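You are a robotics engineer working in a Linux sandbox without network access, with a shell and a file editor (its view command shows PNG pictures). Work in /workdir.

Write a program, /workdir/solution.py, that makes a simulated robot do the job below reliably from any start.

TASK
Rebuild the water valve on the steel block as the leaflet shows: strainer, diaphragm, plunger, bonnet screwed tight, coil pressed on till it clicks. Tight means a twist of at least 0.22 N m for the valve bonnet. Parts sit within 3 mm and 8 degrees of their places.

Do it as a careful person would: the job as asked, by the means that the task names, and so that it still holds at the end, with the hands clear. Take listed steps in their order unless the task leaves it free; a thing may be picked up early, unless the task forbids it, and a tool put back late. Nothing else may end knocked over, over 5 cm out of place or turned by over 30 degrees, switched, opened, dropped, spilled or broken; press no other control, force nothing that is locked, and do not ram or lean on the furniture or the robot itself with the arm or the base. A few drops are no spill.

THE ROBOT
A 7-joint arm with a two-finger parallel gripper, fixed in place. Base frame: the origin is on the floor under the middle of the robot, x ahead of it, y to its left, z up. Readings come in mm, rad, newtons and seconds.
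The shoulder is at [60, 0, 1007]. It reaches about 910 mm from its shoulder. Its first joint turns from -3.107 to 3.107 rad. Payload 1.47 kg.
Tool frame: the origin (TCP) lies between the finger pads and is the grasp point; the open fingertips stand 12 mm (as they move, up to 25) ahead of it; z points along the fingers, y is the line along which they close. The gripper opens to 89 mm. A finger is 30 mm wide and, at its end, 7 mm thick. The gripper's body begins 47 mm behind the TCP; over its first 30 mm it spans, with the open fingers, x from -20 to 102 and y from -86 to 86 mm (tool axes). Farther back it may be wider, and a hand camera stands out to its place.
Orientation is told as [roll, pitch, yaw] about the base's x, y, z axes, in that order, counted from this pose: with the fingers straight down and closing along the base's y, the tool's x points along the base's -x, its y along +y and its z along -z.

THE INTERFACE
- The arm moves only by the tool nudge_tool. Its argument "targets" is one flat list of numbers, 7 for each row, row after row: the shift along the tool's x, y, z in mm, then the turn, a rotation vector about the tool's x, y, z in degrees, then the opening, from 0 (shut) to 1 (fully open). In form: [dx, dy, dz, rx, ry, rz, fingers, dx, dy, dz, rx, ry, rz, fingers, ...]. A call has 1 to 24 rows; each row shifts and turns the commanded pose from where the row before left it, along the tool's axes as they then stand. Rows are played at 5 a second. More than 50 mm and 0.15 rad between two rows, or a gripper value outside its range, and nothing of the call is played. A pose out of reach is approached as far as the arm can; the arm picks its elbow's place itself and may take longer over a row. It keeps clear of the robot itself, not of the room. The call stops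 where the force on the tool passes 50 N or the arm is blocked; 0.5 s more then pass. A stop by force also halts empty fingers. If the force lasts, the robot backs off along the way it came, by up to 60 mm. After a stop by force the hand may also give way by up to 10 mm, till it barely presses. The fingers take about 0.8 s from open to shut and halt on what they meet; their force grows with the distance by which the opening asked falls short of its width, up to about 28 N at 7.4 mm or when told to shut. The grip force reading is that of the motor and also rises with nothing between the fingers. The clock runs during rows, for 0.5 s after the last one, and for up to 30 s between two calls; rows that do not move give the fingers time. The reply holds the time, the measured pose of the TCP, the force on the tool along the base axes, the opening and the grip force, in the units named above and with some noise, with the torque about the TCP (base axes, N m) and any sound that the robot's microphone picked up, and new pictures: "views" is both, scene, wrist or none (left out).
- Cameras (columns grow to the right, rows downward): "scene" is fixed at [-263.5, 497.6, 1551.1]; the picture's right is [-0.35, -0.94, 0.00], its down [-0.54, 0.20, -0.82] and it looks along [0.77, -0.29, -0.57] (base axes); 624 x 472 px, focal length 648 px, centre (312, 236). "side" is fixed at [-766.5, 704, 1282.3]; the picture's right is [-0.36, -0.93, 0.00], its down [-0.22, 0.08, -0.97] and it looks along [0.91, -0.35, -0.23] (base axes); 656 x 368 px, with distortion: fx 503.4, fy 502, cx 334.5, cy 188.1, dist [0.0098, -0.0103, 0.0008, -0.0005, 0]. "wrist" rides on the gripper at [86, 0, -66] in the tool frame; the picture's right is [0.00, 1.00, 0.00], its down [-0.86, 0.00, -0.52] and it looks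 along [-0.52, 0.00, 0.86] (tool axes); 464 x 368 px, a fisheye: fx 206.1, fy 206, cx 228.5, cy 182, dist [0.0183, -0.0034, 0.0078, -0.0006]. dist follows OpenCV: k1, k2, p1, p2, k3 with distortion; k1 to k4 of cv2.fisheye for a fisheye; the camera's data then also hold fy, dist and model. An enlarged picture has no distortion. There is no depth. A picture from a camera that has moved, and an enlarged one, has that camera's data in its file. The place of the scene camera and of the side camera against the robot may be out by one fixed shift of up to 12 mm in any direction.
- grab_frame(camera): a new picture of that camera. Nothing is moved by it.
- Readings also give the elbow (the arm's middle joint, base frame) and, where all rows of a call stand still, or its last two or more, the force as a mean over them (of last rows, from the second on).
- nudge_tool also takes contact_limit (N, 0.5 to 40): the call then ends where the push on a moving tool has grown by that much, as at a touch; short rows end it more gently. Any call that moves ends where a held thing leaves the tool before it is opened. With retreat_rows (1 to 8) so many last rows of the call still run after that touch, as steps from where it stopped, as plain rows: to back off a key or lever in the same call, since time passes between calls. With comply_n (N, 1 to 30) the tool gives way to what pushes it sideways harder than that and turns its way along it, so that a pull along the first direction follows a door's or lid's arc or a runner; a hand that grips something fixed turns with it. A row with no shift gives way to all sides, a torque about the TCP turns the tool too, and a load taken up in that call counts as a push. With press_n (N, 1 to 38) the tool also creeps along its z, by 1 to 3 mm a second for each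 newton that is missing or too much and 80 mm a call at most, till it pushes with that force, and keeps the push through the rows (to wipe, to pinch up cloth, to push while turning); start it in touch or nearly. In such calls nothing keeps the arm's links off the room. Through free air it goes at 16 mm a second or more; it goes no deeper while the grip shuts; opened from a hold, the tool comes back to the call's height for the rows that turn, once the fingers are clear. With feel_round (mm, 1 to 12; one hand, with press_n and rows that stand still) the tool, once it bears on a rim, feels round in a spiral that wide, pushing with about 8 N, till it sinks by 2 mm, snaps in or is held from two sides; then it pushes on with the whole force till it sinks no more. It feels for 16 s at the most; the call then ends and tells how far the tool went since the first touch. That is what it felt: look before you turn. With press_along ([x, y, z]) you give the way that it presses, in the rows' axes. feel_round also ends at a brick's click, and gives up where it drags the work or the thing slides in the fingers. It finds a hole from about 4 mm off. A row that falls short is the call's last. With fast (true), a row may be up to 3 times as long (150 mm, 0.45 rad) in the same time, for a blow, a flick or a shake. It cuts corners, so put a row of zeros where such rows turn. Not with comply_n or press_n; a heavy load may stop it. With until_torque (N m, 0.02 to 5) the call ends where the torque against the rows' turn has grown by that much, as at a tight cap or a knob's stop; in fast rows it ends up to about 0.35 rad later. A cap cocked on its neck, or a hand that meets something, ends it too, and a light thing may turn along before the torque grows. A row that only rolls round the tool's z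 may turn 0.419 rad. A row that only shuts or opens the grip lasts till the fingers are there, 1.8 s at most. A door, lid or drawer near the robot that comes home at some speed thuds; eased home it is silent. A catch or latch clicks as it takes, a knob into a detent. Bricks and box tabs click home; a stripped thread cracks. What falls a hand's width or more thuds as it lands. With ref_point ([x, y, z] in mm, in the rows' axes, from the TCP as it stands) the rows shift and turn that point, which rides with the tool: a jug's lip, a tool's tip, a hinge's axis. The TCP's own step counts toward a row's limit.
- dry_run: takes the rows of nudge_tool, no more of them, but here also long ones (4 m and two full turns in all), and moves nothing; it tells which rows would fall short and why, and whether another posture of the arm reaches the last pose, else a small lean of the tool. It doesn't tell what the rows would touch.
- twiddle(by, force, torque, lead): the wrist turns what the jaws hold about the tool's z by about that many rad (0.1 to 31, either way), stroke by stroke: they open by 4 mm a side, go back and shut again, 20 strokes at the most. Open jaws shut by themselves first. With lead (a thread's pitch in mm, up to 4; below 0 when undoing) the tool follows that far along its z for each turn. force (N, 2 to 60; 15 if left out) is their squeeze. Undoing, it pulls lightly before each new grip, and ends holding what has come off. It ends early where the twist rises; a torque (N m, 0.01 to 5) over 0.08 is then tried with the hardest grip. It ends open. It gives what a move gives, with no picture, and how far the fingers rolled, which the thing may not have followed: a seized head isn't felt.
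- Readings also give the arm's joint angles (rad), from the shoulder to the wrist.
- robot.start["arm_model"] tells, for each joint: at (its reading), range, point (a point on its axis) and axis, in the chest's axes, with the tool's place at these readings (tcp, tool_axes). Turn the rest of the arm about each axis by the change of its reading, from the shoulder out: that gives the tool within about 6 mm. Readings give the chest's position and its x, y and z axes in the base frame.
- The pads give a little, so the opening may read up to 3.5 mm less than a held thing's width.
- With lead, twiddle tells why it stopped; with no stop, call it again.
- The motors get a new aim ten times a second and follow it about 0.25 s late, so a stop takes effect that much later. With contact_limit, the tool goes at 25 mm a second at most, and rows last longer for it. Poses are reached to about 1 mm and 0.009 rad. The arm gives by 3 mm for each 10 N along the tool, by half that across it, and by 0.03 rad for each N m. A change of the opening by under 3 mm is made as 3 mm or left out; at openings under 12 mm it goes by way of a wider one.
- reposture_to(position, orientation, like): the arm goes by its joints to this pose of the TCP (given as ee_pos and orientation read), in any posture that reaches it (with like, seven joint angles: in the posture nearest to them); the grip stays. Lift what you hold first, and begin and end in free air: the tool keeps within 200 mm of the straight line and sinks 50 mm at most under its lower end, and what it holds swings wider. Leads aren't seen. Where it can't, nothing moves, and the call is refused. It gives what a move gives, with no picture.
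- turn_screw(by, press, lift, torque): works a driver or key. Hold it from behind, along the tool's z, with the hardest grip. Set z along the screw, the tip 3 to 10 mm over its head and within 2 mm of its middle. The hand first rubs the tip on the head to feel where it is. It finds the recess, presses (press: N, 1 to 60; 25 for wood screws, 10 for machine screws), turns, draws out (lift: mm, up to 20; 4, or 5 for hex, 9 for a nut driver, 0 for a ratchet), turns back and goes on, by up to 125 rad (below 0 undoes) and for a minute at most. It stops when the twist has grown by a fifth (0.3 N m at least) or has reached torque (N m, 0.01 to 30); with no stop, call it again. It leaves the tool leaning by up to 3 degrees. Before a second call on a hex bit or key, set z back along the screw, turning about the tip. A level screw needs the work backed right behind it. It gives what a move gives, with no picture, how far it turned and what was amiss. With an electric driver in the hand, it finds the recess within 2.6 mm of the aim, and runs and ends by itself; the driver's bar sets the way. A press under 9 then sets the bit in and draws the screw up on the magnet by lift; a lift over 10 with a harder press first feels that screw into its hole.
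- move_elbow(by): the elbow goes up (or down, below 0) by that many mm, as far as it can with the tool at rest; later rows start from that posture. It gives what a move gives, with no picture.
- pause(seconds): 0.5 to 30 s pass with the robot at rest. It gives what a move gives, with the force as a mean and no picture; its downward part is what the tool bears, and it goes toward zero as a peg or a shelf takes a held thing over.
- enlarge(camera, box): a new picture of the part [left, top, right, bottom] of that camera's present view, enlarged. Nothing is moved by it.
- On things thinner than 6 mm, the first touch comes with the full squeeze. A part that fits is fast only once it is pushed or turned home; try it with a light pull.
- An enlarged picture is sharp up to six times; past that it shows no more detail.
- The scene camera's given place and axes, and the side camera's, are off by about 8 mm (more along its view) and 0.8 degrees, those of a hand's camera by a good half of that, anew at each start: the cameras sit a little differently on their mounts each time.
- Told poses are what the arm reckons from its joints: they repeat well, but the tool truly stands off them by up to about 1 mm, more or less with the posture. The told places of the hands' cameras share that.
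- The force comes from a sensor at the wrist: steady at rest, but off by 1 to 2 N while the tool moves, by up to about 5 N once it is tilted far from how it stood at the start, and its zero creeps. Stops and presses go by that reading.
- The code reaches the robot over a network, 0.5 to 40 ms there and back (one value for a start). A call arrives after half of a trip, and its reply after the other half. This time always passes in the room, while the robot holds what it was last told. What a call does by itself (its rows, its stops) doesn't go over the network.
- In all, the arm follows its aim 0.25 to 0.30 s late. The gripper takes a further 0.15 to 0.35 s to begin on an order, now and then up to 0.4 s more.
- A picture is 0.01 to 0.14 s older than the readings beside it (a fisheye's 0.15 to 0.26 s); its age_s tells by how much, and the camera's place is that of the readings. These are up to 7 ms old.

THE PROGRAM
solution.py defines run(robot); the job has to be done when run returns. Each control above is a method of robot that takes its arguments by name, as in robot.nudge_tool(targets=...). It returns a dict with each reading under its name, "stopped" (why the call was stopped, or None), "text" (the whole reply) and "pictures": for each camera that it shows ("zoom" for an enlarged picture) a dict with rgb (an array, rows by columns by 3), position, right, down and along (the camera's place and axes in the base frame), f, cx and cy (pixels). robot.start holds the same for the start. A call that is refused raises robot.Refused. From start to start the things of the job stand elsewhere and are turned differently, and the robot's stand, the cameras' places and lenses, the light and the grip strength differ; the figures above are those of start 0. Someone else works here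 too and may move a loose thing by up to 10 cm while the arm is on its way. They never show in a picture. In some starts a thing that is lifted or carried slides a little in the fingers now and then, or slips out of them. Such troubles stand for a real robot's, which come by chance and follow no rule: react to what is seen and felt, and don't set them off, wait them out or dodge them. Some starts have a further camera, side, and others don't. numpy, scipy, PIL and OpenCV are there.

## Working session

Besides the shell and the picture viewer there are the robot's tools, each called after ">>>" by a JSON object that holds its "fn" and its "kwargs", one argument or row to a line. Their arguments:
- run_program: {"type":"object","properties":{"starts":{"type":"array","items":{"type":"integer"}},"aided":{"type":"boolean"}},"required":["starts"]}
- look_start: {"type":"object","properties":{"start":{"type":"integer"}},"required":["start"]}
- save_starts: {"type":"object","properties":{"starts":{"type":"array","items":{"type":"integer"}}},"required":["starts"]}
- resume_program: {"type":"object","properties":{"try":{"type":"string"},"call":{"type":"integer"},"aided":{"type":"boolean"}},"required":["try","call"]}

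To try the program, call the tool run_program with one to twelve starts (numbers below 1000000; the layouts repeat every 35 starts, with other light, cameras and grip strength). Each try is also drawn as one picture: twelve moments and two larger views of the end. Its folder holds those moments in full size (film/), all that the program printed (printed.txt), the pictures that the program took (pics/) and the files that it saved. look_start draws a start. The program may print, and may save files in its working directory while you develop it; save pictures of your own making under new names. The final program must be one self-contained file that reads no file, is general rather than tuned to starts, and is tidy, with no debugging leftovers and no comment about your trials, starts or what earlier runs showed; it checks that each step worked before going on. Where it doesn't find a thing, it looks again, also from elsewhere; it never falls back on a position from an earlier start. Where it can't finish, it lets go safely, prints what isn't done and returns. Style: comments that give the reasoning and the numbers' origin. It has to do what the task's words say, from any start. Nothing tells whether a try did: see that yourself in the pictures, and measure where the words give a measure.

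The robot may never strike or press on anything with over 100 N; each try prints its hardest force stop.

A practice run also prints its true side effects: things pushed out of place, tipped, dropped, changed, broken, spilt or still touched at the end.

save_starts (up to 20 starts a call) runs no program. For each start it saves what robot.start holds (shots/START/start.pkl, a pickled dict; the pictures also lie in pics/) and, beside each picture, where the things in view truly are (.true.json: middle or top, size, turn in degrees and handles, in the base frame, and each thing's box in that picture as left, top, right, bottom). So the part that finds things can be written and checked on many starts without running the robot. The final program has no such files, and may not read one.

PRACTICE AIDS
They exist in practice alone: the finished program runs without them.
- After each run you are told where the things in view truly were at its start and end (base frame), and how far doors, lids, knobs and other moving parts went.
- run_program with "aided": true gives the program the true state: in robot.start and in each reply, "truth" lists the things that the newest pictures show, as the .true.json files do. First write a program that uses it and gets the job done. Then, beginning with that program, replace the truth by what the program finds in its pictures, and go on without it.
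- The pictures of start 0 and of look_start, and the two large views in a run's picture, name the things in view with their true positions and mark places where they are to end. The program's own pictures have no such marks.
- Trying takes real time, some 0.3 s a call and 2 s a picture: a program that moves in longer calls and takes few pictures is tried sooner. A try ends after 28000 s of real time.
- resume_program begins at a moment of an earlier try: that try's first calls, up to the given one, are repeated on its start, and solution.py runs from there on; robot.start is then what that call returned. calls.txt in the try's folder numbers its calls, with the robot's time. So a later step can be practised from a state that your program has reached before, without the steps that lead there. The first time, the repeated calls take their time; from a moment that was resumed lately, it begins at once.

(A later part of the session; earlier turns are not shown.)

```bash
cd /workdir && cat src/4_*.py src/5_*.py
```

```text
# ---------------------------------------------------------------- the arm

class Joints:
    """The arm's own model, to know beforehand where its joints and links would go."""

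    def __init__(self, start):
        model = start["arm_model"]
        self.chest = pose_of(start["chest position"], np.array(start["chest axes"], float).T)
        self.at, self.limits = np.array(model["at"]), np.array(model["range"])
        self.points, self.axes = np.array(model["point"], float), unit(np.array(model["axis"], float))
        self.tool = pose_of(model["tcp"], np.array(model["tool_axes"], float).T)
        self.shoulder = carry(self.chest, self.points[0])
        self.span = norm(self.points[3] - self.points[1]) + norm(self.points[5] - self.points[3])

    def forward(self, angles):
        pose, points, axes = self.chest, [], []
        for point, axis, change in zip(self.points, self.axes, angles - self.at):
            points.append(carry(pose, point))
            axes.append(pose[:3, :3] @ axis)
            step = turn(*axis * change)
            step[:3, 3] = point - step[:3, :3] @ point
            pose = pose @ step
        return pose @ self.tool, np.array(points), np.array(axes)

    def solve(self, angles, goal):
        """The angles and joint places that give this pose with the least change, or None.

        Straight, the arm is neither exact nor stiff, so the last 3 mm of its span stay unused.
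        """
        for _ in range(25):
            tool, points, axes = self.forward(angles)
            # A turn counts as the way that it makes at 250 mm, the hand's length.
            error = np.r_[goal[:3, 3] - tool[:3, 3], 250 * cv2.Rodrigues(goal[:3, :3] @ tool[:3, :3].T)[0][:, 0]]
            if norm(error) < 1:
                return (angles, points) if norm(points[5] - points[1]) < self.span - 3 else None
            slopes = np.c_[np.cross(axes, tool[:3, 3] - points), 250 * axes].T
            change = slopes.T @ np.linalg.solve(slopes @ slopes.T + 25 * np.eye(6), error)
            angles = angles + change * min(1, 0.5 / np.abs(change).max())
        return None

    def allowed(self, angles):
        """Clear of the joints' ends, and of a straight wrist, through which joints 5 and 7 would spin."""
        within = np.abs(angles - self.limits.mean(1)) < np.ptp(self.limits, axis=1) / 2 - 0.15
        return within.all() and angles[5] > 0.2


def split(pose):
    """A tool pose as its yaw and the tilt (a rotation vector in the base's axes) that follows the yaw."""
    x, y, z, w = Rotation.from_matrix(pose[:3, :3] @ FINGERS_DOWN).as_quat()
    yaw = 2 * np.arctan2(z, w)
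    return yaw, rotvec(pose @ inv(tool_pose((0, 0, 0), yaw)))


def tool_pose(position, yaw, tilt=(0, 0, 0)):
    return shift(*position) @ turn(*tilt) @ turn(z=yaw) @ pose_of((0, 0, 0), FINGERS_DOWN)


def between(start, goal, step=35.0, swing=0.14, long_way=False):
    """Poses along the straight line to the goal, at most step mm and swing rad apart."""
    (yaw, tilt), (last_yaw, last_tilt) = split(start), split(goal)
    way, spin = goal[:3, 3] - start[:3, 3], wrap(last_yaw - yaw)
    spin -= 2 * np.pi * np.sign(spin) * long_way
    count = int(max(norm(way) / step, (abs(spin) + norm(last_tilt - tilt)) / swing)) + 1
    return [tool_pose(start[:3, 3] + t * way, yaw + t * spin, tilt + t * (last_tilt - tilt))
            for t in np.arange(1, count + 1) / count]


class Arm:
    """The robot's controls in terms of poses."""

    def __init__(self, robot):
        self.robot, self.joints = robot, Joints(robot.start)
        self.mend, self.heard = np.eye(4), ""
        self.read(robot.start)
        self.lens = View(robot.start["pictures"]["wrist"])
        self.mount = inv(self.tool) @ self.lens.told
        self.aim, self.opening = self.tool, min(self.width, FULL_OPENING)

    def read(self, reply):
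        axes = Rotation.from_euler("xyz", reply["orientation"]).as_matrix() @ FINGERS_DOWN
        self.tool, self.angles = pose_of(reply["ee_pos"], axes), np.array(reply["joint angles"])
        self.width, self.torque = reply["width"], np.array(reply["ft_torque"])
        self.heard += str(reply.get("heard") or "")
        return reply["stopped"]

    def play(self, poses, **limits):
        """Goes through the poses. Returns why the arm stopped early, or None."""
        for first in range(0, len(poses), 24):
            rows = []
            for pose in poses[first:first + 24]:
                # The robot rounds each row's shift to 0.1 mm; what that leaves out goes into the next row.
                step = inv(self.aim) @ pose
                shifts, turns = np.round(step[:3, 3], 1), np.round(rotvec(step) / DEG, 2)
                self.aim = self.aim @ nudged([*shifts, *turns * DEG])
                rows += [*shifts, *turns, self.opening / FULL_OPENING]
            stopped = self.read(self.robot.nudge_tool(targets=[float(x) for x in rows], **limits))
            if stopped:
                self.aim = self.tool
                return stopped
        return None

    def move(self, poses):
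        """A move through free air that ends at rest, so that readings and pictures agree."""
        stopped = self.play(poses + poses[-1:] * 2)
        if stopped:
            raise Upset(f"the move was stopped ({stopped})")
        # Rows count from the robot's own aim. Beyond its usual error, that aim is not where ours is.
        gap = inv(self.aim) @ self.tool
        if norm(gap[:3, 3]) > 1.5 or norm(rotvec(gap)) > 0.012:
            self.aim = self.tool

    def feel(self, *goals, force, step=2.0):
        """Creeps through the goals till the push has grown by force. Returns whether it did."""
        poses = [pose for a, b in zip((self.aim, *goals), goals) for pose in between(a, b, step)]
        stopped = self.play(poses, contact_limit=force)
        if stopped and "as much as was asked" not in stopped:
            raise Upset(f"the move was stopped ({stopped})")
        return bool(stopped)

    def raise_elbow(self):
        """Loops of the hand let the elbow drift sideways, and joints 1 and 3 towards their ends."""
        if abs(self.angles[2]) > 0.45 and abs(self.angles[1]) > 0.25:
            with suppress(self.robot.Refused):
                self.read(self.robot.move_elbow(by=250))
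            self.move([self.aim])

    def back_off(self, distance):
        """Draws the hand back along the fingers, as far of the distance as the arm reaches."""
        poses = between(self.aim, self.aim @ shift(z=-distance), 6)
        self.move([self.aim] + [pose for pose in poses if self.joints.solve(self.angles, pose)])

    def corrected(self, goal):
        """The aim that brings the tool, as it now stands off its aim, to the goal."""
        return shift(*self.aim[:3, 3] - self.tool[:3, 3]) @ goal

    def set_opening(self, opening):
        self.opening = float(np.clip(opening, 0, FULL_OPENING))
        self.play([self.aim])

    def view(self, picture):
        return View(picture, self.mend, Thing("fingers", finger_boxes(self.width) + HAND_BOXES[:1], pose=self.tool))

    def look(self):
        return self.view(self.robot.grab_frame(camera="wrist")["pictures"]["wrist"])

    def zoom(self, point, radius):
        """An enlarged picture of what lies within radius of the point."""
        camera = self.tool @ self.mount @ self.mend
        middle = self.lens.project(np.asarray(point), camera)
        half = np.clip(self.lens.focal[0] * radius / norm(point - camera[:3, 3]), 24, 125)
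        middle = np.clip(middle, half, self.lens.size - half)
        box = [int(x) for x in (*middle - half, *middle + half)]
        return self.view(self.robot.enlarge(camera="wrist", box=box)["pictures"]["zoom"])


# ---------------------------------------------------------------- the bench

OVERVIEW = 335.0  # TCP over the table at which the fingertips clear a standing A3 leaflet
SURE = 0.55  # share of its edges that must show for a thing to count as found: chance gives up to a third
SEEN = 0.42  # the share for a thing that is partly hidden, or whose shiny walls drown its edges


class Bench:
    """What stands where, how it is found, and how the hand gets about without touching it."""

    def __init__(self, robot):
        self.robot, self.arm = robot, Arm(robot)
        self.body, self.board, self.parts = valve_body(), parts_board(), valve_parts()
        self.table = self.leaflet = self.clutter = self.lost_at = None
        self.fitted, self.valve_lost = [], False  # the parts that sit in the valve; whether it has gone
        # The part in the fingers, and its pose in the tool's frame: now, and when it was gripped or last slid.
        self.held = self.in_hand = self.as_gripped = self.taken_from = None

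    # Getting about

    def things(self, *but):
        everything = [self.body, self.board, self.leaflet, *self.parts]
        return [thing for thing in everything if thing and thing.pose is not None and thing not in but]

    def distance(self, points, *but):
        """From each point to the nearest thing; what is held does not count."""
        gaps = [points[..., 2] - self.table] + [thing.distance(points) for thing in self.things(self.held, *but)]
        if self.clutter is not None:
            gaps.append(self.clutter.query(points, distance_upper_bound=150)[0] - 25)
        return np.min(gaps, axis=0)

    def clearance(self, poses, opening, *but, load=np.zeros((0, 3))):
        """The hand's least distance from everything at each pose, with a load given in the tool's frame."""
        skin = np.vstack([hand_skin(opening), load])
        return self.distance(np.array([carry(pose, skin) for pose in poses]), *but).min(1)

    def links_clear(self, places):
        """Forearm and wrist are 70 mm thick at most, counted from the line through their joints."""
        forearm = places[3] + np.linspace(0, 1, 8)[:, None] * (places[5] - places[3])
        return self.distance(forearm).min() > 70 and self.distance(places[6:]).min() > 50

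    def reachable(self, pose, angles=None):
        """The joint angles at a pose if the arm can hold it, whichever way the wrist rolls there."""
        solved = self.arm.joints.solve(self.arm.angles if angles is None else angles, pose)
        if solved is None:
            return None
        angles = np.r_[solved[0][:6], wrap(solved[0][6])]
        return angles if self.arm.joints.allowed(angles) and self.links_clear(solved[1]) else None

    def drawn_in(self, pose):
        """The pose, brought nearer to the robot as far as it must be to be reached."""
        inward = unit((self.arm.joints.shoulder - pose[:3, 3]) * (1, 1, 0))
        for mm in range(0, 200, 15):
            if self.arm.joints.solve(self.arm.angles, shift(*inward * mm) @ pose):
                return shift(*inward * (mm + 10 * (mm > 0))) @ pose
        return pose

    def passable(self, poses):
        angles, joints = self.arm.angles, self.arm.joints
        free = False  # the arm may start close to a joint's end, but must not go back there
        for pose in poses:
            solved = joints.solve(angles, pose)
            if solved is None or not self.links_clear(solved[1]) or free and not joints.allowed(solved[0]):
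                return False
            angles, free = solved[0], joints.allowed(solved[0])
        return free

    def load(self):
        return carry(self.in_hand, self.held.skin) if self.held else np.zeros((0, 3))

    def headroom(self, pose):
        """How far the hand and its load are above the tallest of the things that may be pushed into their way."""
        tops = [self.table + part.height + BOARD_FLOOR for part in self.parts if part is not self.held]
        tops += [carry(part.pose, part.skin)[:, 2].max() for part in self.fitted]
        return carry(pose, np.vstack([hand_skin(self.arm.width), self.load()]))[:, 2].min() - max(tops)

    def route(self, goal):
        """The legs of the lowest clear way to the goal (up, across, down), or None. Low, as a part may drop."""
        start, opening, load = self.arm.aim, self.arm.width, self.load()
        here, there = self.clearance([start, goal], opening, load=load)
        if there < 2 or self.reachable(goal) is None:
            return None
        margin, rooms = min(15, here - 1, there - 1), (self.headroom(start), self.headroom(goal))
        levels = [5, 20, max(*rooms, 35), 70, 130, OVERVIEW - 95]
        if norm((goal - start)[:2, 3]) < 20 and norm(rotvec(inv(start) @ goal)) < 0.4:
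            levels.insert(0, min(rooms))  # a small correction needs no climb
        for level in levels:
            raised = [self.drawn_in(shift(z=level - room) @ pose) if level > room + 0.5 else pose
                      for pose, room in zip((start, goal), rooms)]
            stops = [start, *raised, goal]
            for long_way in False, True:
                legs = [between(stops[i], stops[i + 1], long_way=long_way and i == 1) for i in range(3)]
                fine = [between(stops[i], stops[i + 1], 12, 0.1, long_way and i == 1) for i in range(3)]
                if self.passable(sum(legs, [])):
                    if self.clearance(sum(fine, []), opening, load=load).min() > margin:
                        return legs
                    break
        return None

    def travel(self, goal):
        """Goes to the goal. Returns False, unmoved, if there is no clear way."""
        arm, legs = self.arm, self.route(goal)
        if legs is None:
            return False
        for leg in legs:
            if leg is legs[2] and self.headroom(goal) < -1 and leg[-1][2, 3] < arm.aim[2, 3] - 1:
                if arm.feel(goal, force=8, step=5):
                    raise Upset("the hand met something on its way down")
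                arm.move([goal])
            elif norm((leg[-1] - arm.aim)[:3, 3]) > 0.1 or norm(rotvec(inv(arm.aim) @ leg[-1])) > 0.001:
                arm.move(leg)
        if self.headroom(goal) > 0 and not self.held:
            arm.raise_elbow()
        return True

    def viewpoint(self, point, distance, roll, lean=0.0, aside=0.0):
        """A tool pose that shows the point clear of the fingers.

        roll is about the last joint's angle. The tool leans so as to point away from the robot,
        which gains reach, or aside of that way.
        """
        outward = heading(point - self.arm.joints.shoulder)
        tilt = carry(turn(z=outward + aside), np.array([0, -lean, 0]))
        pose = tool_pose((0, 0, 0), outward - np.pi - roll, tilt)
        # The picture is free from 20 degrees behind the tool's z to the fingers at 40: aim at the middle.
        seen = CAMERA_AT + distance * np.array([-np.sin(10 * DEG), 0, np.cos(10 * DEG)])
        return self.drawn_in(shift(*point - carry(pose, seen)) @ pose)

    def go_look(self, point, distance, roll, lean=0.0):
        """Goes to a viewpoint. Returns False, unmoved, if there is no clear way."""
        asides = (0, 1, -1) if lean else (0,)
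        return any(self.travel(self.viewpoint(point, distance, roll, lean, aside)) for aside in asides)

    def rolls(self):
        """Rolls of the wrist to look with: the present one first, then ever more different ones."""
        now = np.clip(self.arm.angles[6], -2.5, 2.5)
        return [now] + sorted(np.linspace(-2.4, 2.4, 5), key=lambda roll: abs(abs(roll - now) - 1.8))

    # Finding the board, the block and the leaflet

    def locate_board(self):
        """From the start's pictures, else from a sweep of the hand round the robot."""
        arm, pictures = self.arm, self.robot.start["pictures"]
        views = [View(pictures[name]) for name in ("wrist", "scene", "side") if name in pictures]
        shoulder = arm.joints.shoulder
        first = heading(arm.tool[:3, 3] - shoulder)
        height = max(arm.tool[2, 3], shoulder[2]) + 90
        for swing in 0, 0.5, 1.0, 0.4, -0.2, -0.7, -1.2, None:
            for view in views:
                self.board.pose = find_board(view)
                if self.board.pose is not None and norm(self.board.pose[:3, 3] - shoulder) < 1000:
                    self.table = self.board.pose[2, 3]
                    return
            if swing is not None:
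                arm.move(between(arm.aim, shift(z=height - arm.aim[2, 3]) @ arm.aim))
                place = np.r_[carry(turn(z=first + swing), np.array([420, 0, 0]))[:2] + shoulder[:2], height]
                roll = np.clip(arm.angles[6], -1.8, 1.8)
                arm.move(between(arm.aim, tool_pose(place, first + swing - np.pi - roll)))
                views = [arm.look(), View(self.robot.grab_frame(camera="scene")["pictures"]["scene"])]
        raise GiveUp("the parts board is nowhere to be seen")

    def overview(self, point):
        """Two stereo pairs, facing opposite ways, from high over the point."""
        arm, pairs = self.arm, []
        rise = self.table + OVERVIEW - arm.aim[2, 3]
        if rise > 0 and self.leaflet is None:
            arm.move(between(arm.aim, self.drawn_in(shift(z=rise) @ arm.aim)))
        for roll in sorted((-np.pi / 2, np.pi / 2), key=lambda r: abs(r - arm.angles[6])):
            pose = self.viewpoint(np.r_[point[:2], self.table], 400, roll)
            if self.travel(self.drawn_in(shift(z=self.table + OVERVIEW - pose[2, 3]) @ pose)):
                first = arm.look()
                inward = unit((arm.joints.shoulder - arm.aim[:3, 3]) * (1, 1, 0))
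                arm.move(between(arm.aim, shift(*35 * inward) @ arm.aim))
                pairs.append((first, arm.look()))
        return pairs

    def map_obstacles(self, pairs):
        """Whatever stands taller than the valve's own things is to be kept clear of."""
        points = np.vstack([np.zeros((0, 3))] + [stereo_points(*pair) for pair in pairs])
        points = points[(points[:, 2] > self.table + 20) & (points[:, 2] < self.table + OVERVIEW - 60)]
        for thing in self.body, self.board:
            if thing.pose is not None:
                aside = norm((points - thing.pose[:3, 3])[:, :2], axis=1)
                points = points[(thing.distance(points) > 25) & (aside > 90)]
        self.leaflet = leaning_sheet(points, self.table, self.board.pose[:3, 3])
        points = points[points[:, 2] > self.table + 75]
        if self.leaflet:
            points = points[self.leaflet.distance(points) > 15]
        if len(points):  # a lone point is a mismatch
            points = points[cKDTree(points).query_ball_point(points, 25, return_length=True) > 4]
        self.clutter = cKDTree(points) if len(points) else None

    def lookouts(self, point):
        """Overviews from over the point, and then from further round it."""
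        for offset in (0, 0), (0, 200), (150, 0), (0, -200), (-150, 0):
            yield self.overview(point[:2] + offset)

    def find_body(self, views):
        """Searches the table for the steel block and checks the best finds from above. Returns its pose or None."""
        stances, found = [turn(z=yaw) for yaw in circle(48)[:24]], []
        for view in views:
            cells = np.r_[view.eye[:2], self.table] + grid(490, 140)
            cells = cells[view.inside(view.project(cells), 20)]
            cells = cells[norm(cells - self.arm.joints.shoulder, axis=1) < 950]
            for _, guess in search(view, self.body, stances, cells, 70, 7)[:3]:
                for flip in 0, np.pi:  # the block alone looks the same both ways round
                    found.append(fit([view], self.body, guess @ turn(z=flip), [8, 8, 12, .01, .01, .08], 8))
        for guess, _ in sorted(found, key=lambda entry: -entry[1])[:4]:
            height = self.arm.tool[2, 3] + 66 - guess[2, 3]
            if self.go_look(guess[:3, 3], height, self.rolls()[0]):
                view = self.arm.zoom(guess[:3, 3], 130)
                pose, share = max((self.refit_body(view, guess @ turn(z=flip)) for flip in (0, np.pi)),
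                                  key=lambda entry: entry[1])
                if share > SURE:
                    return shift(*pose[:3, 3]) @ turn(z=heading(pose[:3, 0]))
        return None

    def refit_body(self, view, guess):
        """The body's pose in one view, from a guess that may be some 20 mm out."""
        stances = [pose_of((0, 0, dz), guess[:3, :3]) @ turn(z=yaw) for dz in (-12, 0, 12) for yaw in (-.04, 0, .04)]
        others = self.things(self.body, self.board, *self.fitted)
        for _, guess in search(view, self.body, stances, [guess[:3, 3]], 27, 3, others):
            return fit([view], self.body, guess, [8, 8, 8, .012, .012, .05], 4, others)
        return guess, 0.0

    def calibrate(self):
        """Finds how the camera really sits on the hand: the block must be in one place from all sides.

        Rolling the wrist shows the camera's place across the tool, leaning it the place along it.
        """
        arm, body, matches = self.arm, self.body, []
        middle = carry(body.pose, np.array([-10, 0, 40]))
        side = np.sign(arm.angles[6]) or 1
        for roll, lean, distance in ((2.3, 0, 210), (1.5, 28, 170), (0.5, 0, 160), (-0.5, 28, 170),
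                                     (-1.4, 14, 200), (-2.3, 0, 165)):
            if self.go_look(middle, distance, side * roll, lean * DEG):
                view = arm.zoom(middle, 80)
                pose, share = self.refit_body(view, body.pose)
                if share < SEEN:
                    raise Upset("the valve is not where it was")
                matches.append(Match(view, body, pose, 1.5))
        if len(matches) < 4:
            raise Upset("there are too few clear views of the valve")

        def misses(values):
            return [match.misses(body.pose @ nudged(values[:6]), nudged(values[6:])) for match in matches]

        # The block lies flat on the table; the mount is good to some 8 mm and half a degree.
        doubt, values = np.array([20, 20, 20, 1e-4, 1e-4, .05, 8, 8, 8, .015, .015, .015]), np.zeros(12)
        for noise in 40, 10, 3, 2:
            values = adjust(lambda v: np.concatenate(misses(v)), doubt, values, noise)
        # The arm's own error leaves up to 1 mm between the views; twice that means that the block was moved.
        if any(np.percentile(np.abs(px), 75) > 2 * m.view.scale(middle) for px, m in zip(misses(values), matches)):
            raise Upset("the views of the valve do not agree")
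        body.pose = body.pose @ nudged(values[:6])
        arm.mend[:] = arm.mend @ nudged(values[6:])
        self.table = self.board.pose[2, 3] = body.pose[2, 3]

    def get_bearings(self):
        self.arm.set_opening(FULL_OPENING)
        self.arm.raise_elbow()
        if self.board.pose is None:
            self.locate_board()
        pairs, self.body.pose = [], None
        for fresh in self.lookouts(self.board.pose[:3, 3]):
            pairs += fresh
            for first, _ in fresh:  # seen from straight above, the board tells the table's height better
                pose = find_board(first)
                if pose is not None and norm(pose[:2, 3] - self.board.pose[:2, 3]) < 150:
                    self.board.pose, self.table = pose, pose[2, 3]
            self.map_obstacles(pairs)
            self.body.pose = self.find_body([first for first, _ in fresh])
            if self.body.pose is not None:
                self.calibrate()
                return self.map_obstacles(pairs)
        raise GiveUp("the valve on its steel block is nowhere to be seen")
```

```bash
cd /workdir && cat src/6_*.py src/7_*.py
```

```text
# ---------------------------------------------------------------- finding the parts

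def level_frame(pose):
    """The frame of a lying part: z along its axis, y level, x downward."""
    y = unit(np.cross(UP, pose[:3, 2]))
    return pose_of(pose[:3, 3], np.c_[np.cross(y, pose[:3, 2]), y, pose[:3, 2]])


def is_lying(pose):
    return abs(pose[2, 2]) < 0.8


class Finder(Bench):
    """Finds and measures the parts: loose, in the fingers, and in the valve."""

    def loose(self):
        return [part for part in self.parts if part not in self.fitted and part is not self.held]

    def ground(self, point):
        """The height of what lies under a point: the board's floor, the valve's foot, the block or the table."""
        for thing, slab in (self.board, 0), (self.body, 1), (self.body, 0):
            box, (x, y, _) = thing.solids[slab], carry(inv(thing.pose), point)
            if box.low[0] < x < box.high[0] and box.low[1] < y < box.high[1]:
                return self.table + box.high[2]
        return self.table

    def fit_resting(self, view, part, guess, reach):
        """Fits a part that keeps its stance and its height: that fixes its distance from one camera."""
        others = self.things(part, self.board, self.body)
        if is_lying(guess):
            return fit([view], part, guess, [.5, 3, 3, .15, .04, .3], reach, others, level_frame(guess))
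        return fit([view], part, guess, [3, 3, .3, .015, .015, .1], reach, others)

    def turn_key(self, view, part, pose, others=()):
        """The pose turned about the part's axis to where its tab or terminal shows best."""
        stances = [pose_of((0, 0, 0), pose[:3, :3]) @ spin for spin in part.spins(4)]
        for _, best in search(view, part.key, stances, [pose[:3, 3]], 0.4, 0.8, others) if part.repeat else []:
            return best
        return pose

    def measure(self, part, guess):
        """A close look at a loose part within 8 mm of the guess. Returns its pose and share."""
        middle = part.middle(guess)
        view = self.arm.zoom(middle, part.size + 16)
        others = self.things(part, self.board, self.body)
        yaws = (-.2, -.1, 0, .1, .2) if is_lying(guess) else (0,)
        stances = [turn(z=yaw) @ shift(*-middle) @ guess @ spin for yaw in yaws for spin in part.spins(20)]
        tries = [self.fit_resting(view, part, pose, 1.5)
                 for _, pose in [(0, guess)] + search(view, part, stances, [middle], 8, 1, others)]
        pose, share = max(tries, key=lambda entry: entry[1])
        if part.repeat:
            pose, share = self.fit_resting(view, part, self.turn_key(view, part, pose, others), 1.0)
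        return pose, share

    def cells_for(self, part, view, centre):
        """The squares of ground, 35 mm wide, on which the view may show the part."""
        cells = np.r_[centre[:2], self.table] + grid(175, 35)
        cells = cells[view.inside(view.project(cells)) & (norm(cells - self.arm.joints.shoulder, axis=1) < 900)]
        if part.colour:
            side = int(45 * view.scale(centre))
            amount = cv2.boxFilter(view.colour(part.colour).astype(np.float32), -1, (side, side))
            u, v = np.clip(view.project(cells + 15 * UP), 0, view.size - 1).astype(int).T
            cells = cells[amount[v, u] > 0.005]
        return [np.r_[cell[:2], height] for cell in cells
                for height in {self.ground(cell + corner) for corner in grid(35, 35)}]

    def hunt(self, part, view, centre):
        """Searches a wide view for a part in every stance, and checks the best finds close up."""
        cells, others = self.cells_for(part, view, centre), self.things(part, self.board)
        best, most = None, SEEN
        for tip in (0, *part.tips):
            finds = []
            step = 2.5 if part.size < 25 else 3.5
            for score, pose in search(view, part, part.stances(tip), cells, 17.5, step, others)[:12]:
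                skin, middle = carry(pose, part.skin), part.middle(pose)
                stands = abs(skin[:, 2].min() - self.ground(middle)) < 2
                if stands and all(other.distance(skin).min() > -3 for other in others):
                    pose, share = self.fit_resting(view, part, pose, 2.5)
                    doubts = 0.1 * sum(norm(middle - place) < 10 for place in part.mirages)
                    finds.append((score + share - doubts, doubts, pose))
            checked = []
            for worth, doubts, pose in sorted(finds, key=lambda entry: -entry[0]):
                if worth > 0.6 and len(checked) < 3 and all(norm(pose[:3, 3] - place) > 6 for place in checked):
                    checked.append(pose[:3, 3])
                    pose, share = self.measure(part, pose)
                    if share - doubts > most:
                        best, most = pose, share - doubts
                    if most > 0.65:  # no chance match of edges is that good
                        return best
        return best

    def survey_from(self, centre, roll):
        """Checks every loose part in view and hunts for the missing ones. Returns False if it cannot look."""
        if not self.go_look(centre, 280, roll):
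            return False
        view = self.arm.zoom(centre, 185)
        board = find_board(view, self.table)
        self.board.pose = self.board.pose if board is None else board
        for part in self.loose():
            if part.pose is not None and view.inside(view.project(part.middle()), 20):
                pose, share = self.fit_resting(view, part, part.pose, 1.5)
                if share < SURE:
                    pose, share = self.measure(part, part.pose)
                part.pose = pose if share > SEEN else None
        # The plunger's rings would match the bigger parts too, so those are ruled out first.
        for part in sorted(self.loose(), key=lambda part: (not part.colour, -part.size)):
            if part.pose is None:
                part.pose = self.hunt(part, view, centre)
        return True

    def survey(self, part):
        """Looks from more and more places till the part is found."""
        board, body = self.board.pose[:3, 3], self.body.pose[:3, 3]
        last = board if part.pose is None and self.lost_at is None else self.lost_at
        last = np.r_[(part.middle() if part.pose is not None else last)[:2], self.table]
        first = board if norm(last - board) < 130 else last
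        wider = [(board + body) / 2 + carry(turn(z=angle), np.array([240, 0, 0])) for angle in circle(6)]
        for count, centre in enumerate([first, first, board, body, (board + body) / 2, *wider]):
            for roll in self.rolls()[count % 2:]:
                if self.survey_from(centre, roll):
                    break
            if part.pose is not None and (count or all(other.pose is not None for other in self.loose())):
                return
        raise Upset(f"the {part.name} is nowhere to be seen")

    def track_body(self, radius=80):
        """Measures the valve afresh in this posture of the arm, whose own small errors then cancel."""
        view, others = self.arm.zoom(self.body.pose[:3, 3] + 30 * UP, radius), self.things(self.body, self.board)
        pose, share = fit([view], self.body, self.body.pose, [1.5, 1.5, .3, 0, 0, .01], 2.5, others)
        if share < SURE:
            moved, better = self.refit_body(view, self.body.pose)
            if better > share + 0.1:
                # Sliding it along the line of sight onto the table takes out what one view cannot tell.
                ray = moved[:3, 3] - view.eye
                moved = shift(*ray * (self.table - moved[2, 3]) / ray[2]) @ moved
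                pose, share = fit([view], self.body, moved, [1.5, 1.5, .3, .005, .005, .01], 2.5, others)
        if share < SEEN:
            self.valve_lost = True
            raise Upset("the valve is not where it was")
        self.move_body(pose)

    def refind_body(self):
        for fresh in self.lookouts(self.body.pose[:3, 3]):
            pose = self.find_body([first for first, _ in fresh])
            if pose is not None:
                self.valve_lost = False
                self.move_body(pose)
                return self.track_body(130)
        raise GiveUp("the valve on its steel block is nowhere to be seen")

    def move_body(self, pose):
        """The block stays flat on the table, and what is fitted goes with it."""
        pose = shift(*pose[:2, 3], self.table) @ turn(z=heading(pose[:3, 0]))
        for part in self.fitted:
            part.pose = pose @ inv(self.body.pose) @ part.pose
        self.body.pose = pose

    def see_in_hand(self):
        """Measures how the held part sits between the pads.

        One camera tells little along its line of sight. So the part is taken to be as it was gripped,
        unless its picture has clearly changed as it would by sliding down the pads and swinging about y.
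        """
        arm, part = self.arm, self.held
        guess = arm.tool @ self.as_gripped
        view = arm.zoom(part.middle(guess), part.size + 16)
        across = unit(np.cross(arm.tool[:3, 1], -UP))
        down = np.cross(across, arm.tool[:3, 1])
        pads = pose_of(carry(arm.tool, (fingertip(arm.width) - 8) * UP), np.c_[across, arm.tool[:3, 1], down])
        others, spin = self.things(part, self.board, self.body), 0.05 if part.repeat > np.pi else 0.01
        pose, share = fit([view], part, guess, [.6, 1, .3, .008, .012, spin], 1.5, others, pads)
        stances = [turn(*pads[:3, 1] * swing * DEG) @ shift(*-pads[:3, 3]) @ guess for swing in range(-28, 29, 4)]
        plane = np.array([0.15 * across, down, pads[:3, 1]])  # 2 mm up to 18 mm down, and 1.5 mm across
        for _, slid in search(view, part, stances, [pads[:3, 3] + 8 * down], 10.5, 1, others, plane):
            slid, better = fit([view], part, slid, [.4, 1, 2, .008, .05, spin], 1.5, others, pads)
            change = norm(view.project(carry(slid, part.skin)) - view.project(carry(pose, part.skin)), axis=1)
            if better > share + 0.08 and change.mean() > view.scale(pads[:3, 3]):
                pose, share, self.as_gripped = slid, better, inv(arm.tool) @ slid
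        if share < 0.3 or arm.width < EMPTY:
            raise Upset(f"the {part.name} is not as it was in the fingers")
        part.pose, self.in_hand = pose, inv(arm.tool) @ pose

    def seated(self, part, seat):
        """Whether the part is at this pose in the body's frame, judged from two sides.

        If it is found near there, its pose is kept either way.
        """
        arm, views = self.arm, []
        part.pose = self.body.pose @ seat
        for roll in self.rolls():
            # One view from above and a slanting one, which tells the height.
            lean, distance = (25 * DEG, 150) if views else (0, 170)
            if len(views) < 2 and self.go_look(part.middle(), distance, roll, lean):
                before = self.body.pose
                self.track_body(95)
                for view in views:  # the earlier view keeps its place against the valve
                    view.told = self.body.pose @ inv(before) @ view.told
                views.append(arm.zoom(part.middle(self.body.pose @ seat), part.size + 12))
        if len(views) < 2:
            raise Upset(f"there is no clear view of the {part.name}")
        home, others = self.body.pose @ seat, self.things(part, self.board)
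        guesses = [shift(z=rise) @ self.turn_key(views[0], part, home, others) for rise in (0, 3, 7)]
        tries = [fit(views, part, guess, [2, 2, 2, .06, .06, .1], 2.5, others) for guess in guesses]
        pose, share = max(tries, key=lambda entry: entry[1])
        part.pose, self.lost_at = pose if share > SEEN else None, home[:3, 3]
        off = inv(home) @ pose
        x, y, z = part.middle(off) - part.middle(np.eye(4))
        askew = max(tilt_of(off), abs(wrap(heading(off[:3, 0]), part.repeat)) if part.repeat else 0)
        # Two thirds of the task's 3 mm and 8 degrees; the rest is left for the error of measuring.
        return share > SEEN and np.hypot(x, y) < 2 and -3 < z < 2 and askew < 5.3 * DEG
# ---------------------------------------------------------------- handling

LEANS = np.array([0, 9, -9, 16, -16, 24, -24]) * DEG  # of the hand against a part's axis, to gain reach
STEEPEST = 62 * DEG  # a hand tilted further over the table would touch it with the box on its back
HOVER = 7.0  # between a carried part and what it is to meet


def top_grip(part, spin, lean):
    """The tool's pose in the part's frame. Leaning lowers one end of the pads, so they hold higher up."""
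    width, height, ahead = part.grip
    axes = turn(z=spin) @ pose_of((0, 0, 0), FINGERS_DOWN) @ turn(y=lean)
    return shift(z=height + 12 * np.tan(abs(lean))) @ axes @ shift(-ahead, 0, -fingertip(width))


def stand_off(part, in_hand):
    """How far the hand draws back from a grip to have the part 12 mm past its fingertips, in full view."""
    return fingertip(0) + 12 - carry(in_hand, part.skin)[:, 2].min()


def grip_spins(part):
    """The tab is held by its flats, the coil clear of its terminal, a round part any way."""
    if part.repeat == np.pi:
        return circle(2)
    if part.repeat:
        return np.array([-90, -70, -110, 90, 70, 110]) * DEG
    return circle(18)


class Hands(Finder):
    """Takes parts up and puts them down."""

    def take(self, part, pose, width):
        """Grips the part with the tool at this pose, after a last look at it from just above."""
        arm = self.arm
        opening = self.opening_for(part, pose, width)
        arm.set_opening(max(opening, arm.opening))
        if not self.travel(self.standing_off(part, pose)):
            raise Upset(f"there is no clear way to the {part.name}")
        arm.set_opening(opening)
        found, share = self.measure(part, part.pose)
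        if share < SEEN - 0.07:
            part.mirages.append(part.middle())
            self.lost_at, part.pose = part.middle(), None
            raise Upset(f"the {part.name} is not where it was")
        # The fingers follow the part's axis, and its turn about it only where they hold it by its key.
        change = wrap(heading(found[:3, 2]) - heading(part.pose[:3, 2])) if is_lying(found) else 0.0
        if part.repeat and not is_lying(found):
            change = wrap(heading(found[:3, 0]) - heading(part.pose[:3, 0]), part.repeat)
        pose = shift(*part.middle(found)[:2]) @ turn(z=change) @ shift(*-part.middle()[:2]) @ pose
        part.pose = found
        if abs(change) > 20 * DEG or self.clearance([pose], opening, part)[0] < 0.5:
            raise Upset(f"the {part.name} has moved")
        above = pose @ shift(z=-0.8 * norm(pose[:3, 3] - arm.aim[:3, 3]))
        if arm.feel(arm.corrected(above), arm.corrected(pose), force=5, step=3):
            if norm(arm.tool[:3, 3] - pose[:3, 3]) > 2.5:
                raise Upset(f"the fingers met something beside the {part.name}")
            arm.move([shift(z=1) @ arm.aim])  # that was the ground, a little higher than it looked
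        self.shut_on(part, width)
        self.held, self.in_hand = part, inv(arm.tool) @ found
        self.in_hand[1, 3] -= part.middle(self.in_hand)[1]  # the fingers have centred it
        if part.soft:  # it flattens along the tool's y, so its own y is taken to lie that way
            self.in_hand = self.in_hand @ turn(z=heading(self.in_hand[1, :2]) - np.pi / 2)
            part.squeeze = arm.width / width
        self.as_gripped, self.taken_from = self.in_hand, part.middle()
        self.lift()

    def shut_on(self, part, width):
        """The full grip: in a lighter one, a part that touches a rim swings round unfelt."""
        self.arm.set_opening(0)
        # The pads' give hides up to 3.5 mm of the width.
        if not max(0.35 * width if part.soft else width - 4.5, EMPTY) < self.arm.width < width + 2:
            raise Upset(f"the fingers did not get the {part.name}")

    def opening_for(self, part, pose, width):
        """Up to 9 mm of room a side, less where a neighbour is nearer than that."""
        way = [pose @ shift(z=-back) for back in (0, 12, 25)]
        return max((width + 2 * room for room in (9, 6, 4)),
                   key=lambda opening: min(self.clearance(way, opening, part).min(), (opening - width) / 2 + 3))

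    def standing_off(self, part, pose):
        return pose @ shift(z=-stand_off(part, inv(pose) @ part.pose))

    def lift(self):
        """Straight up till the held part is clear of the ground, or of the valve if it was in it."""
        arm, part = self.arm, self.held
        base = carry(arm.tool @ self.in_hand, part.skin)[:, 2].min()
        in_valve = norm((part.middle(arm.tool @ self.in_hand) - (self.body.pose @ part.seat)[:3, 3])[:2]) < 25
        rise = self.table + part.mouth + HOVER - base if in_valve else self.table + BOARD_RIM + 12 - base
        if rise > 0:
            arm.move(between(arm.aim, shift(z=rise) @ arm.aim, 8))

    def let_go(self, room=6.0):
        """Opens the fingers by so much a side and draws them back past the part."""
        arm, part = self.arm, self.held
        part.pose, width = arm.tool @ self.in_hand, arm.width / part.squeeze
        self.held, part.squeeze = None, 1.0
        arm.set_opening(width + 2 * room + 1)
        arm.back_off(stand_off(part, self.in_hand))

    def placings(self, part, in_hand, planned=False):
        """The spins of the part at its seat for which the hand is in reach and clear, least roll first.

        A grip that is only planned must leave 5 mm of reach and half a radian of the wrist's roll to spare.
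        """
        home = self.body.pose @ part.seat
        further = shift(*5 * planned * unit(home[:3, 3] - self.arm.joints.shoulder))
        rise = shift(z=part.mouth + HOVER - part.seat[2, 3])
        spins = np.arange(0, 2 * np.pi - 0.01, part.repeat or 20 * DEG)
        poses = [(spin, home @ turn(z=spin) @ inv(in_hand)) for spin in spins]
        for spin, pose in sorted(poses, key=lambda entry: norm(rotvec(inv(self.arm.aim) @ entry[1]))):
            gaps = self.clearance([pose, rise @ pose], part.grip[0] + 13, part)
            if gaps[0] > 0.5 and gaps[1] > 5:
                stops = rise @ pose, pose, pose @ shift(z=-min(stand_off(part, in_hand), 30))
                postures = (self.reachable(further @ stop) for stop in stops)
                if all(angles is not None and not (planned and abs(angles[6]) > 2.4) for angles in postures):
                    yield spin

    def grab(self, part, grips):
        """Takes the part by the first of the grips that is clear and in reach. Returns whether there was one."""
        for pose, width in grips:
            way = [pose @ shift(z=-back) for back in (0, 15, 30)]
            if self.clearance(way, width + 8, part).min() > 0.8 and self.reachable(pose) is not None:
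                if self.route(self.standing_off(part, pose)):
                    self.take(part, pose, width)
                    return True
        return False

    def top_grips(self, part):
        """(tool pose, width) for an upright part: the roomiest, least leaning and nearest first."""
        width, options = part.grip[0], []
        upright = shift(*part.pose[:3, 3]) @ turn(z=heading(part.pose[:3, 0]))
        upright = part.pose if tilt_of(part.pose) > 4 * DEG else upright
        for lean, (rank, spin) in product(LEANS, enumerate(grip_spins(part))):
            pose = upright @ top_grip(part, spin, lean)
            gap = self.clearance([pose @ shift(z=-back) for back in (0, 15, 30)], width + 10, part).min()
            detour = 0.5 * rank if part.repeat else 0.3 * norm(rotvec(inv(self.arm.aim) @ pose))
            if gap > 1:
                options.append((min(gap, 8) - abs(lean) / DEG / 3 - detour, pose))
        return [(pose, width) for _, pose in sorted(options, key=lambda entry: -entry[0])]

    def fitting_grips(self, part):
        """The grips from above with which the part can also be brought into its seat."""
        for pose, width in self.top_grips(part):
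            if self.reachable(pose) is not None:
                if next(self.placings(part, inv(pose) @ part.pose, planned=True), None) is not None:
                    yield pose, width

    def side_grips(self, part):
        """The grips from which a toppled part can be set upright, or an upside-down one on its side.

        The fingers close across the axis, and lean over the part's top end: what they lean now,
        they need not tilt later. The camera is on that side, so that tilting takes it up, not down.
        """
        tip, ground = tilt_of(part.pose), self.ground(part.middle())
        bearings = [heading(part.pose[:3, 2])] if is_lying(part.pose) else circle(8)
        skin, options = carry(part.pose, part.skin), []
        for (width, low, high), bearing, lean in product(part.waists, bearings, np.arange(0, 45, 5) * DEG):
            left = max(0, tip - lean - STEEPEST)  # the lean with which it would be set down
            if left > part.rights and is_lying(part.pose):
                continue
            waist = carry(part.pose, np.linspace(low, high, 20)[:, None] * UP)
            fingers = np.vstack([box.surface(3.0) for box in finger_boxes(width + 3)[::5]])
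            upright = turn(z=bearing) @ turn(y=left - tip) @ turn(z=-bearing)
            axes = turn(z=bearing) @ turn(y=lean) @ turn(z=np.pi) @ pose_of((0, 0, 0), FINGERS_DOWN)
            for along in range(-24, 25, 2):
                pose = shift(*waist.mean(0)) @ axes @ shift(along, 0, 10 - fingertip(width))
                pose = pose @ shift(z=min(0, carry(pose, fingers)[:, 2].min() - ground - 1.5) / np.cos(lean))
                x, _, z = carry(inv(pose), waist).T
                held = np.mean((np.abs(x) < PAD_HALF - 1) & (z < fingertip(width) - 1.5)) * (high - low)
                spare = carry(upright @ pose, fingers)[:, 2].min() - carry(upright, skin)[:, 2].min()
                if held > 2.5 and spare > 1.5 and part.distance(carry(pose, fingers)).min() > 1:
                    options.append((min(held, 16) + min(spare, 4) - left / DEG / 3, pose, width))
        return [(pose, width) for _, pose, width in sorted(options, key=lambda entry: -entry[0])]

    def any_grips(self, part):
        """Grips that are only good for moving a part: a lying one by its waist or, if it lies level, its ends."""
        if not is_lying(part.pose):
            yield from self.top_grips(part) if part.pose[2, 2] > 0 else self.side_grips(part)
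            return
        holds = [(width, (low + high) / 2, 0) for width, low, high in part.waists]
        holds += [(part.height, part.height / 2, np.pi / 2)] * int(abs(part.pose[2, 2]) < 0.1)
        for along, lean, (width, at, spin), flip in product((0, 12, -12), LEANS, holds, circle(2)):
            pose = tool_pose(carry(part.pose, at * UP), heading(part.pose[:3, 2]) + spin + flip) @ turn(y=lean)
            pose = pose @ shift(along, 0, 3 - fingertip(width))  # the tips reach 3 mm past the axis
            if part.distance(carry(pose, hand_skin(width + 4))).min() > 1:
                yield pose, width

    def fetch(self, part):
        """Ends with the part in the fingers, ready for its seat. It is stood up and given room as needed."""
        for _ in range(5):
            if tilt_of(part.pose) < 35 * DEG:
                if self.grab(part, self.fitting_grips(part)):
                    return
                self.make_room(part)
            elif self.grab(part, self.side_grips(part)):
                self.see_in_hand()
                self.put_down(self.upright_holds(), self.free_spots(self.taken_from))
            else:
                self.make_room(part)
            self.survey(part)
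        raise Upset(f"the {part.name} does not come to stand where it can be taken")

    def make_room(self, part):
        """Moves a cramped part to an open place as it is, or else a neighbour that hems it in."""
        gaps = {other: norm(other.middle() - part.middle()) for other in self.loose() if other.pose is not None}
        for other in sorted(gaps, key=gaps.get):
            if gaps[other] < 90 and self.grab(other, self.any_grips(other)):
                self.see_in_hand()
                return self.put_down([pose_of((0, 0, 0), self.arm.aim[:3, :3])], self.free_spots())
        raise Upset(f"there is no room to take the {part.name}")

    def free_spots(self, first=None):
        """The most open places on the board, after the one given unless that is at the valve."""
        spots = [first] if first is not None and self.body.distance(first) > 15 else []
        floor = grid(70, 10)
        floor = carry(self.board.pose, floor[np.abs(floor[:, 1]) < 40] + (BOARD_FLOOR + 10) * UP)
        room = np.min([thing.distance(floor) for thing in self.things(self.held, self.board)], axis=0)
        for spot in floor[np.argsort(-np.minimum(room, 45) + 0.1 * norm(floor - floor.mean(0), axis=1))]:
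            if len(spots) < 8 and all(norm((spot - other)[:2]) > 25 for other in spots):
                spots.append(spot)
        return spots

    def upright_holds(self):
        """Attitudes of the hand that hold the part as upright as it can tilt, and then less so."""
        # The tilt that would right it. The other way, the camera allows 30 degrees only.
        slant = max(wrap(np.arctan2(self.in_hand[0, 2], -self.in_hand[2, 2]) - 1) + 1, -30 * DEG)
        limits = STEEPEST, STEEPEST - 5 * DEG, STEEPEST - 12 * DEG, 0
        return [pose_of((0, 0, 0), FINGERS_DOWN) @ turn(y=np.clip(slant, -most, most)) for most in limits]

    def put_down(self, attitudes, spots):
        """Sets the held part down and lets go, with the first attitude that has room, turned any way."""
        arm, part = self.arm, self.held
        opening = arm.width / part.squeeze + 13
        for attitude in attitudes:
            options = []
            for (rank, spot), yaw in product(enumerate(spots), circle(12)):
                resting = part.resting(turn(z=yaw) @ attitude @ self.in_hand)
                pose = shift(*spot[:2], self.ground(spot)) @ resting @ inv(self.in_hand)
                way = [shift(z=10) @ pose @ shift(z=-back) for back in (0, 30, 60)]
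                gap = min(self.clearance(way, opening).min(),
                          self.distance(carry(way[0] @ self.in_hand, part.skin)).min())
                if gap > 6 and self.clearance([pose], opening)[0] > 0.8:
                    cost = norm(rotvec(inv(arm.aim) @ pose)) + 0.3 * rank
                    if is_lying(resting):  # standing it up will need room over its top end
                        cost -= min(self.distance(spot + 120 * (resting[:3, 2] + UP)), 110) / 15
                    options.append((cost, pose))
            for _, pose in sorted(options, key=lambda entry: entry[0]):
                if all(self.reachable(pose @ shift(z=-back)) is not None for back in (0, 60)):
                    if self.travel(shift(z=20) @ pose):
                        arm.feel(*[arm.corrected(shift(z=z) @ pose) for z in (6, -4)], force=3, step=1.5)
                        self.let_go()
                        self.lost_at = part.middle()
                        if tilt_of(part.pose) < 2 * part.rights:  # it rocks upright
                            part.pose = shift(*self.lost_at[:2], self.ground(self.lost_at)) @ part.stances(0)[0]
                        return
        raise Upset(f"there is no room to put the {part.name} down")
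```

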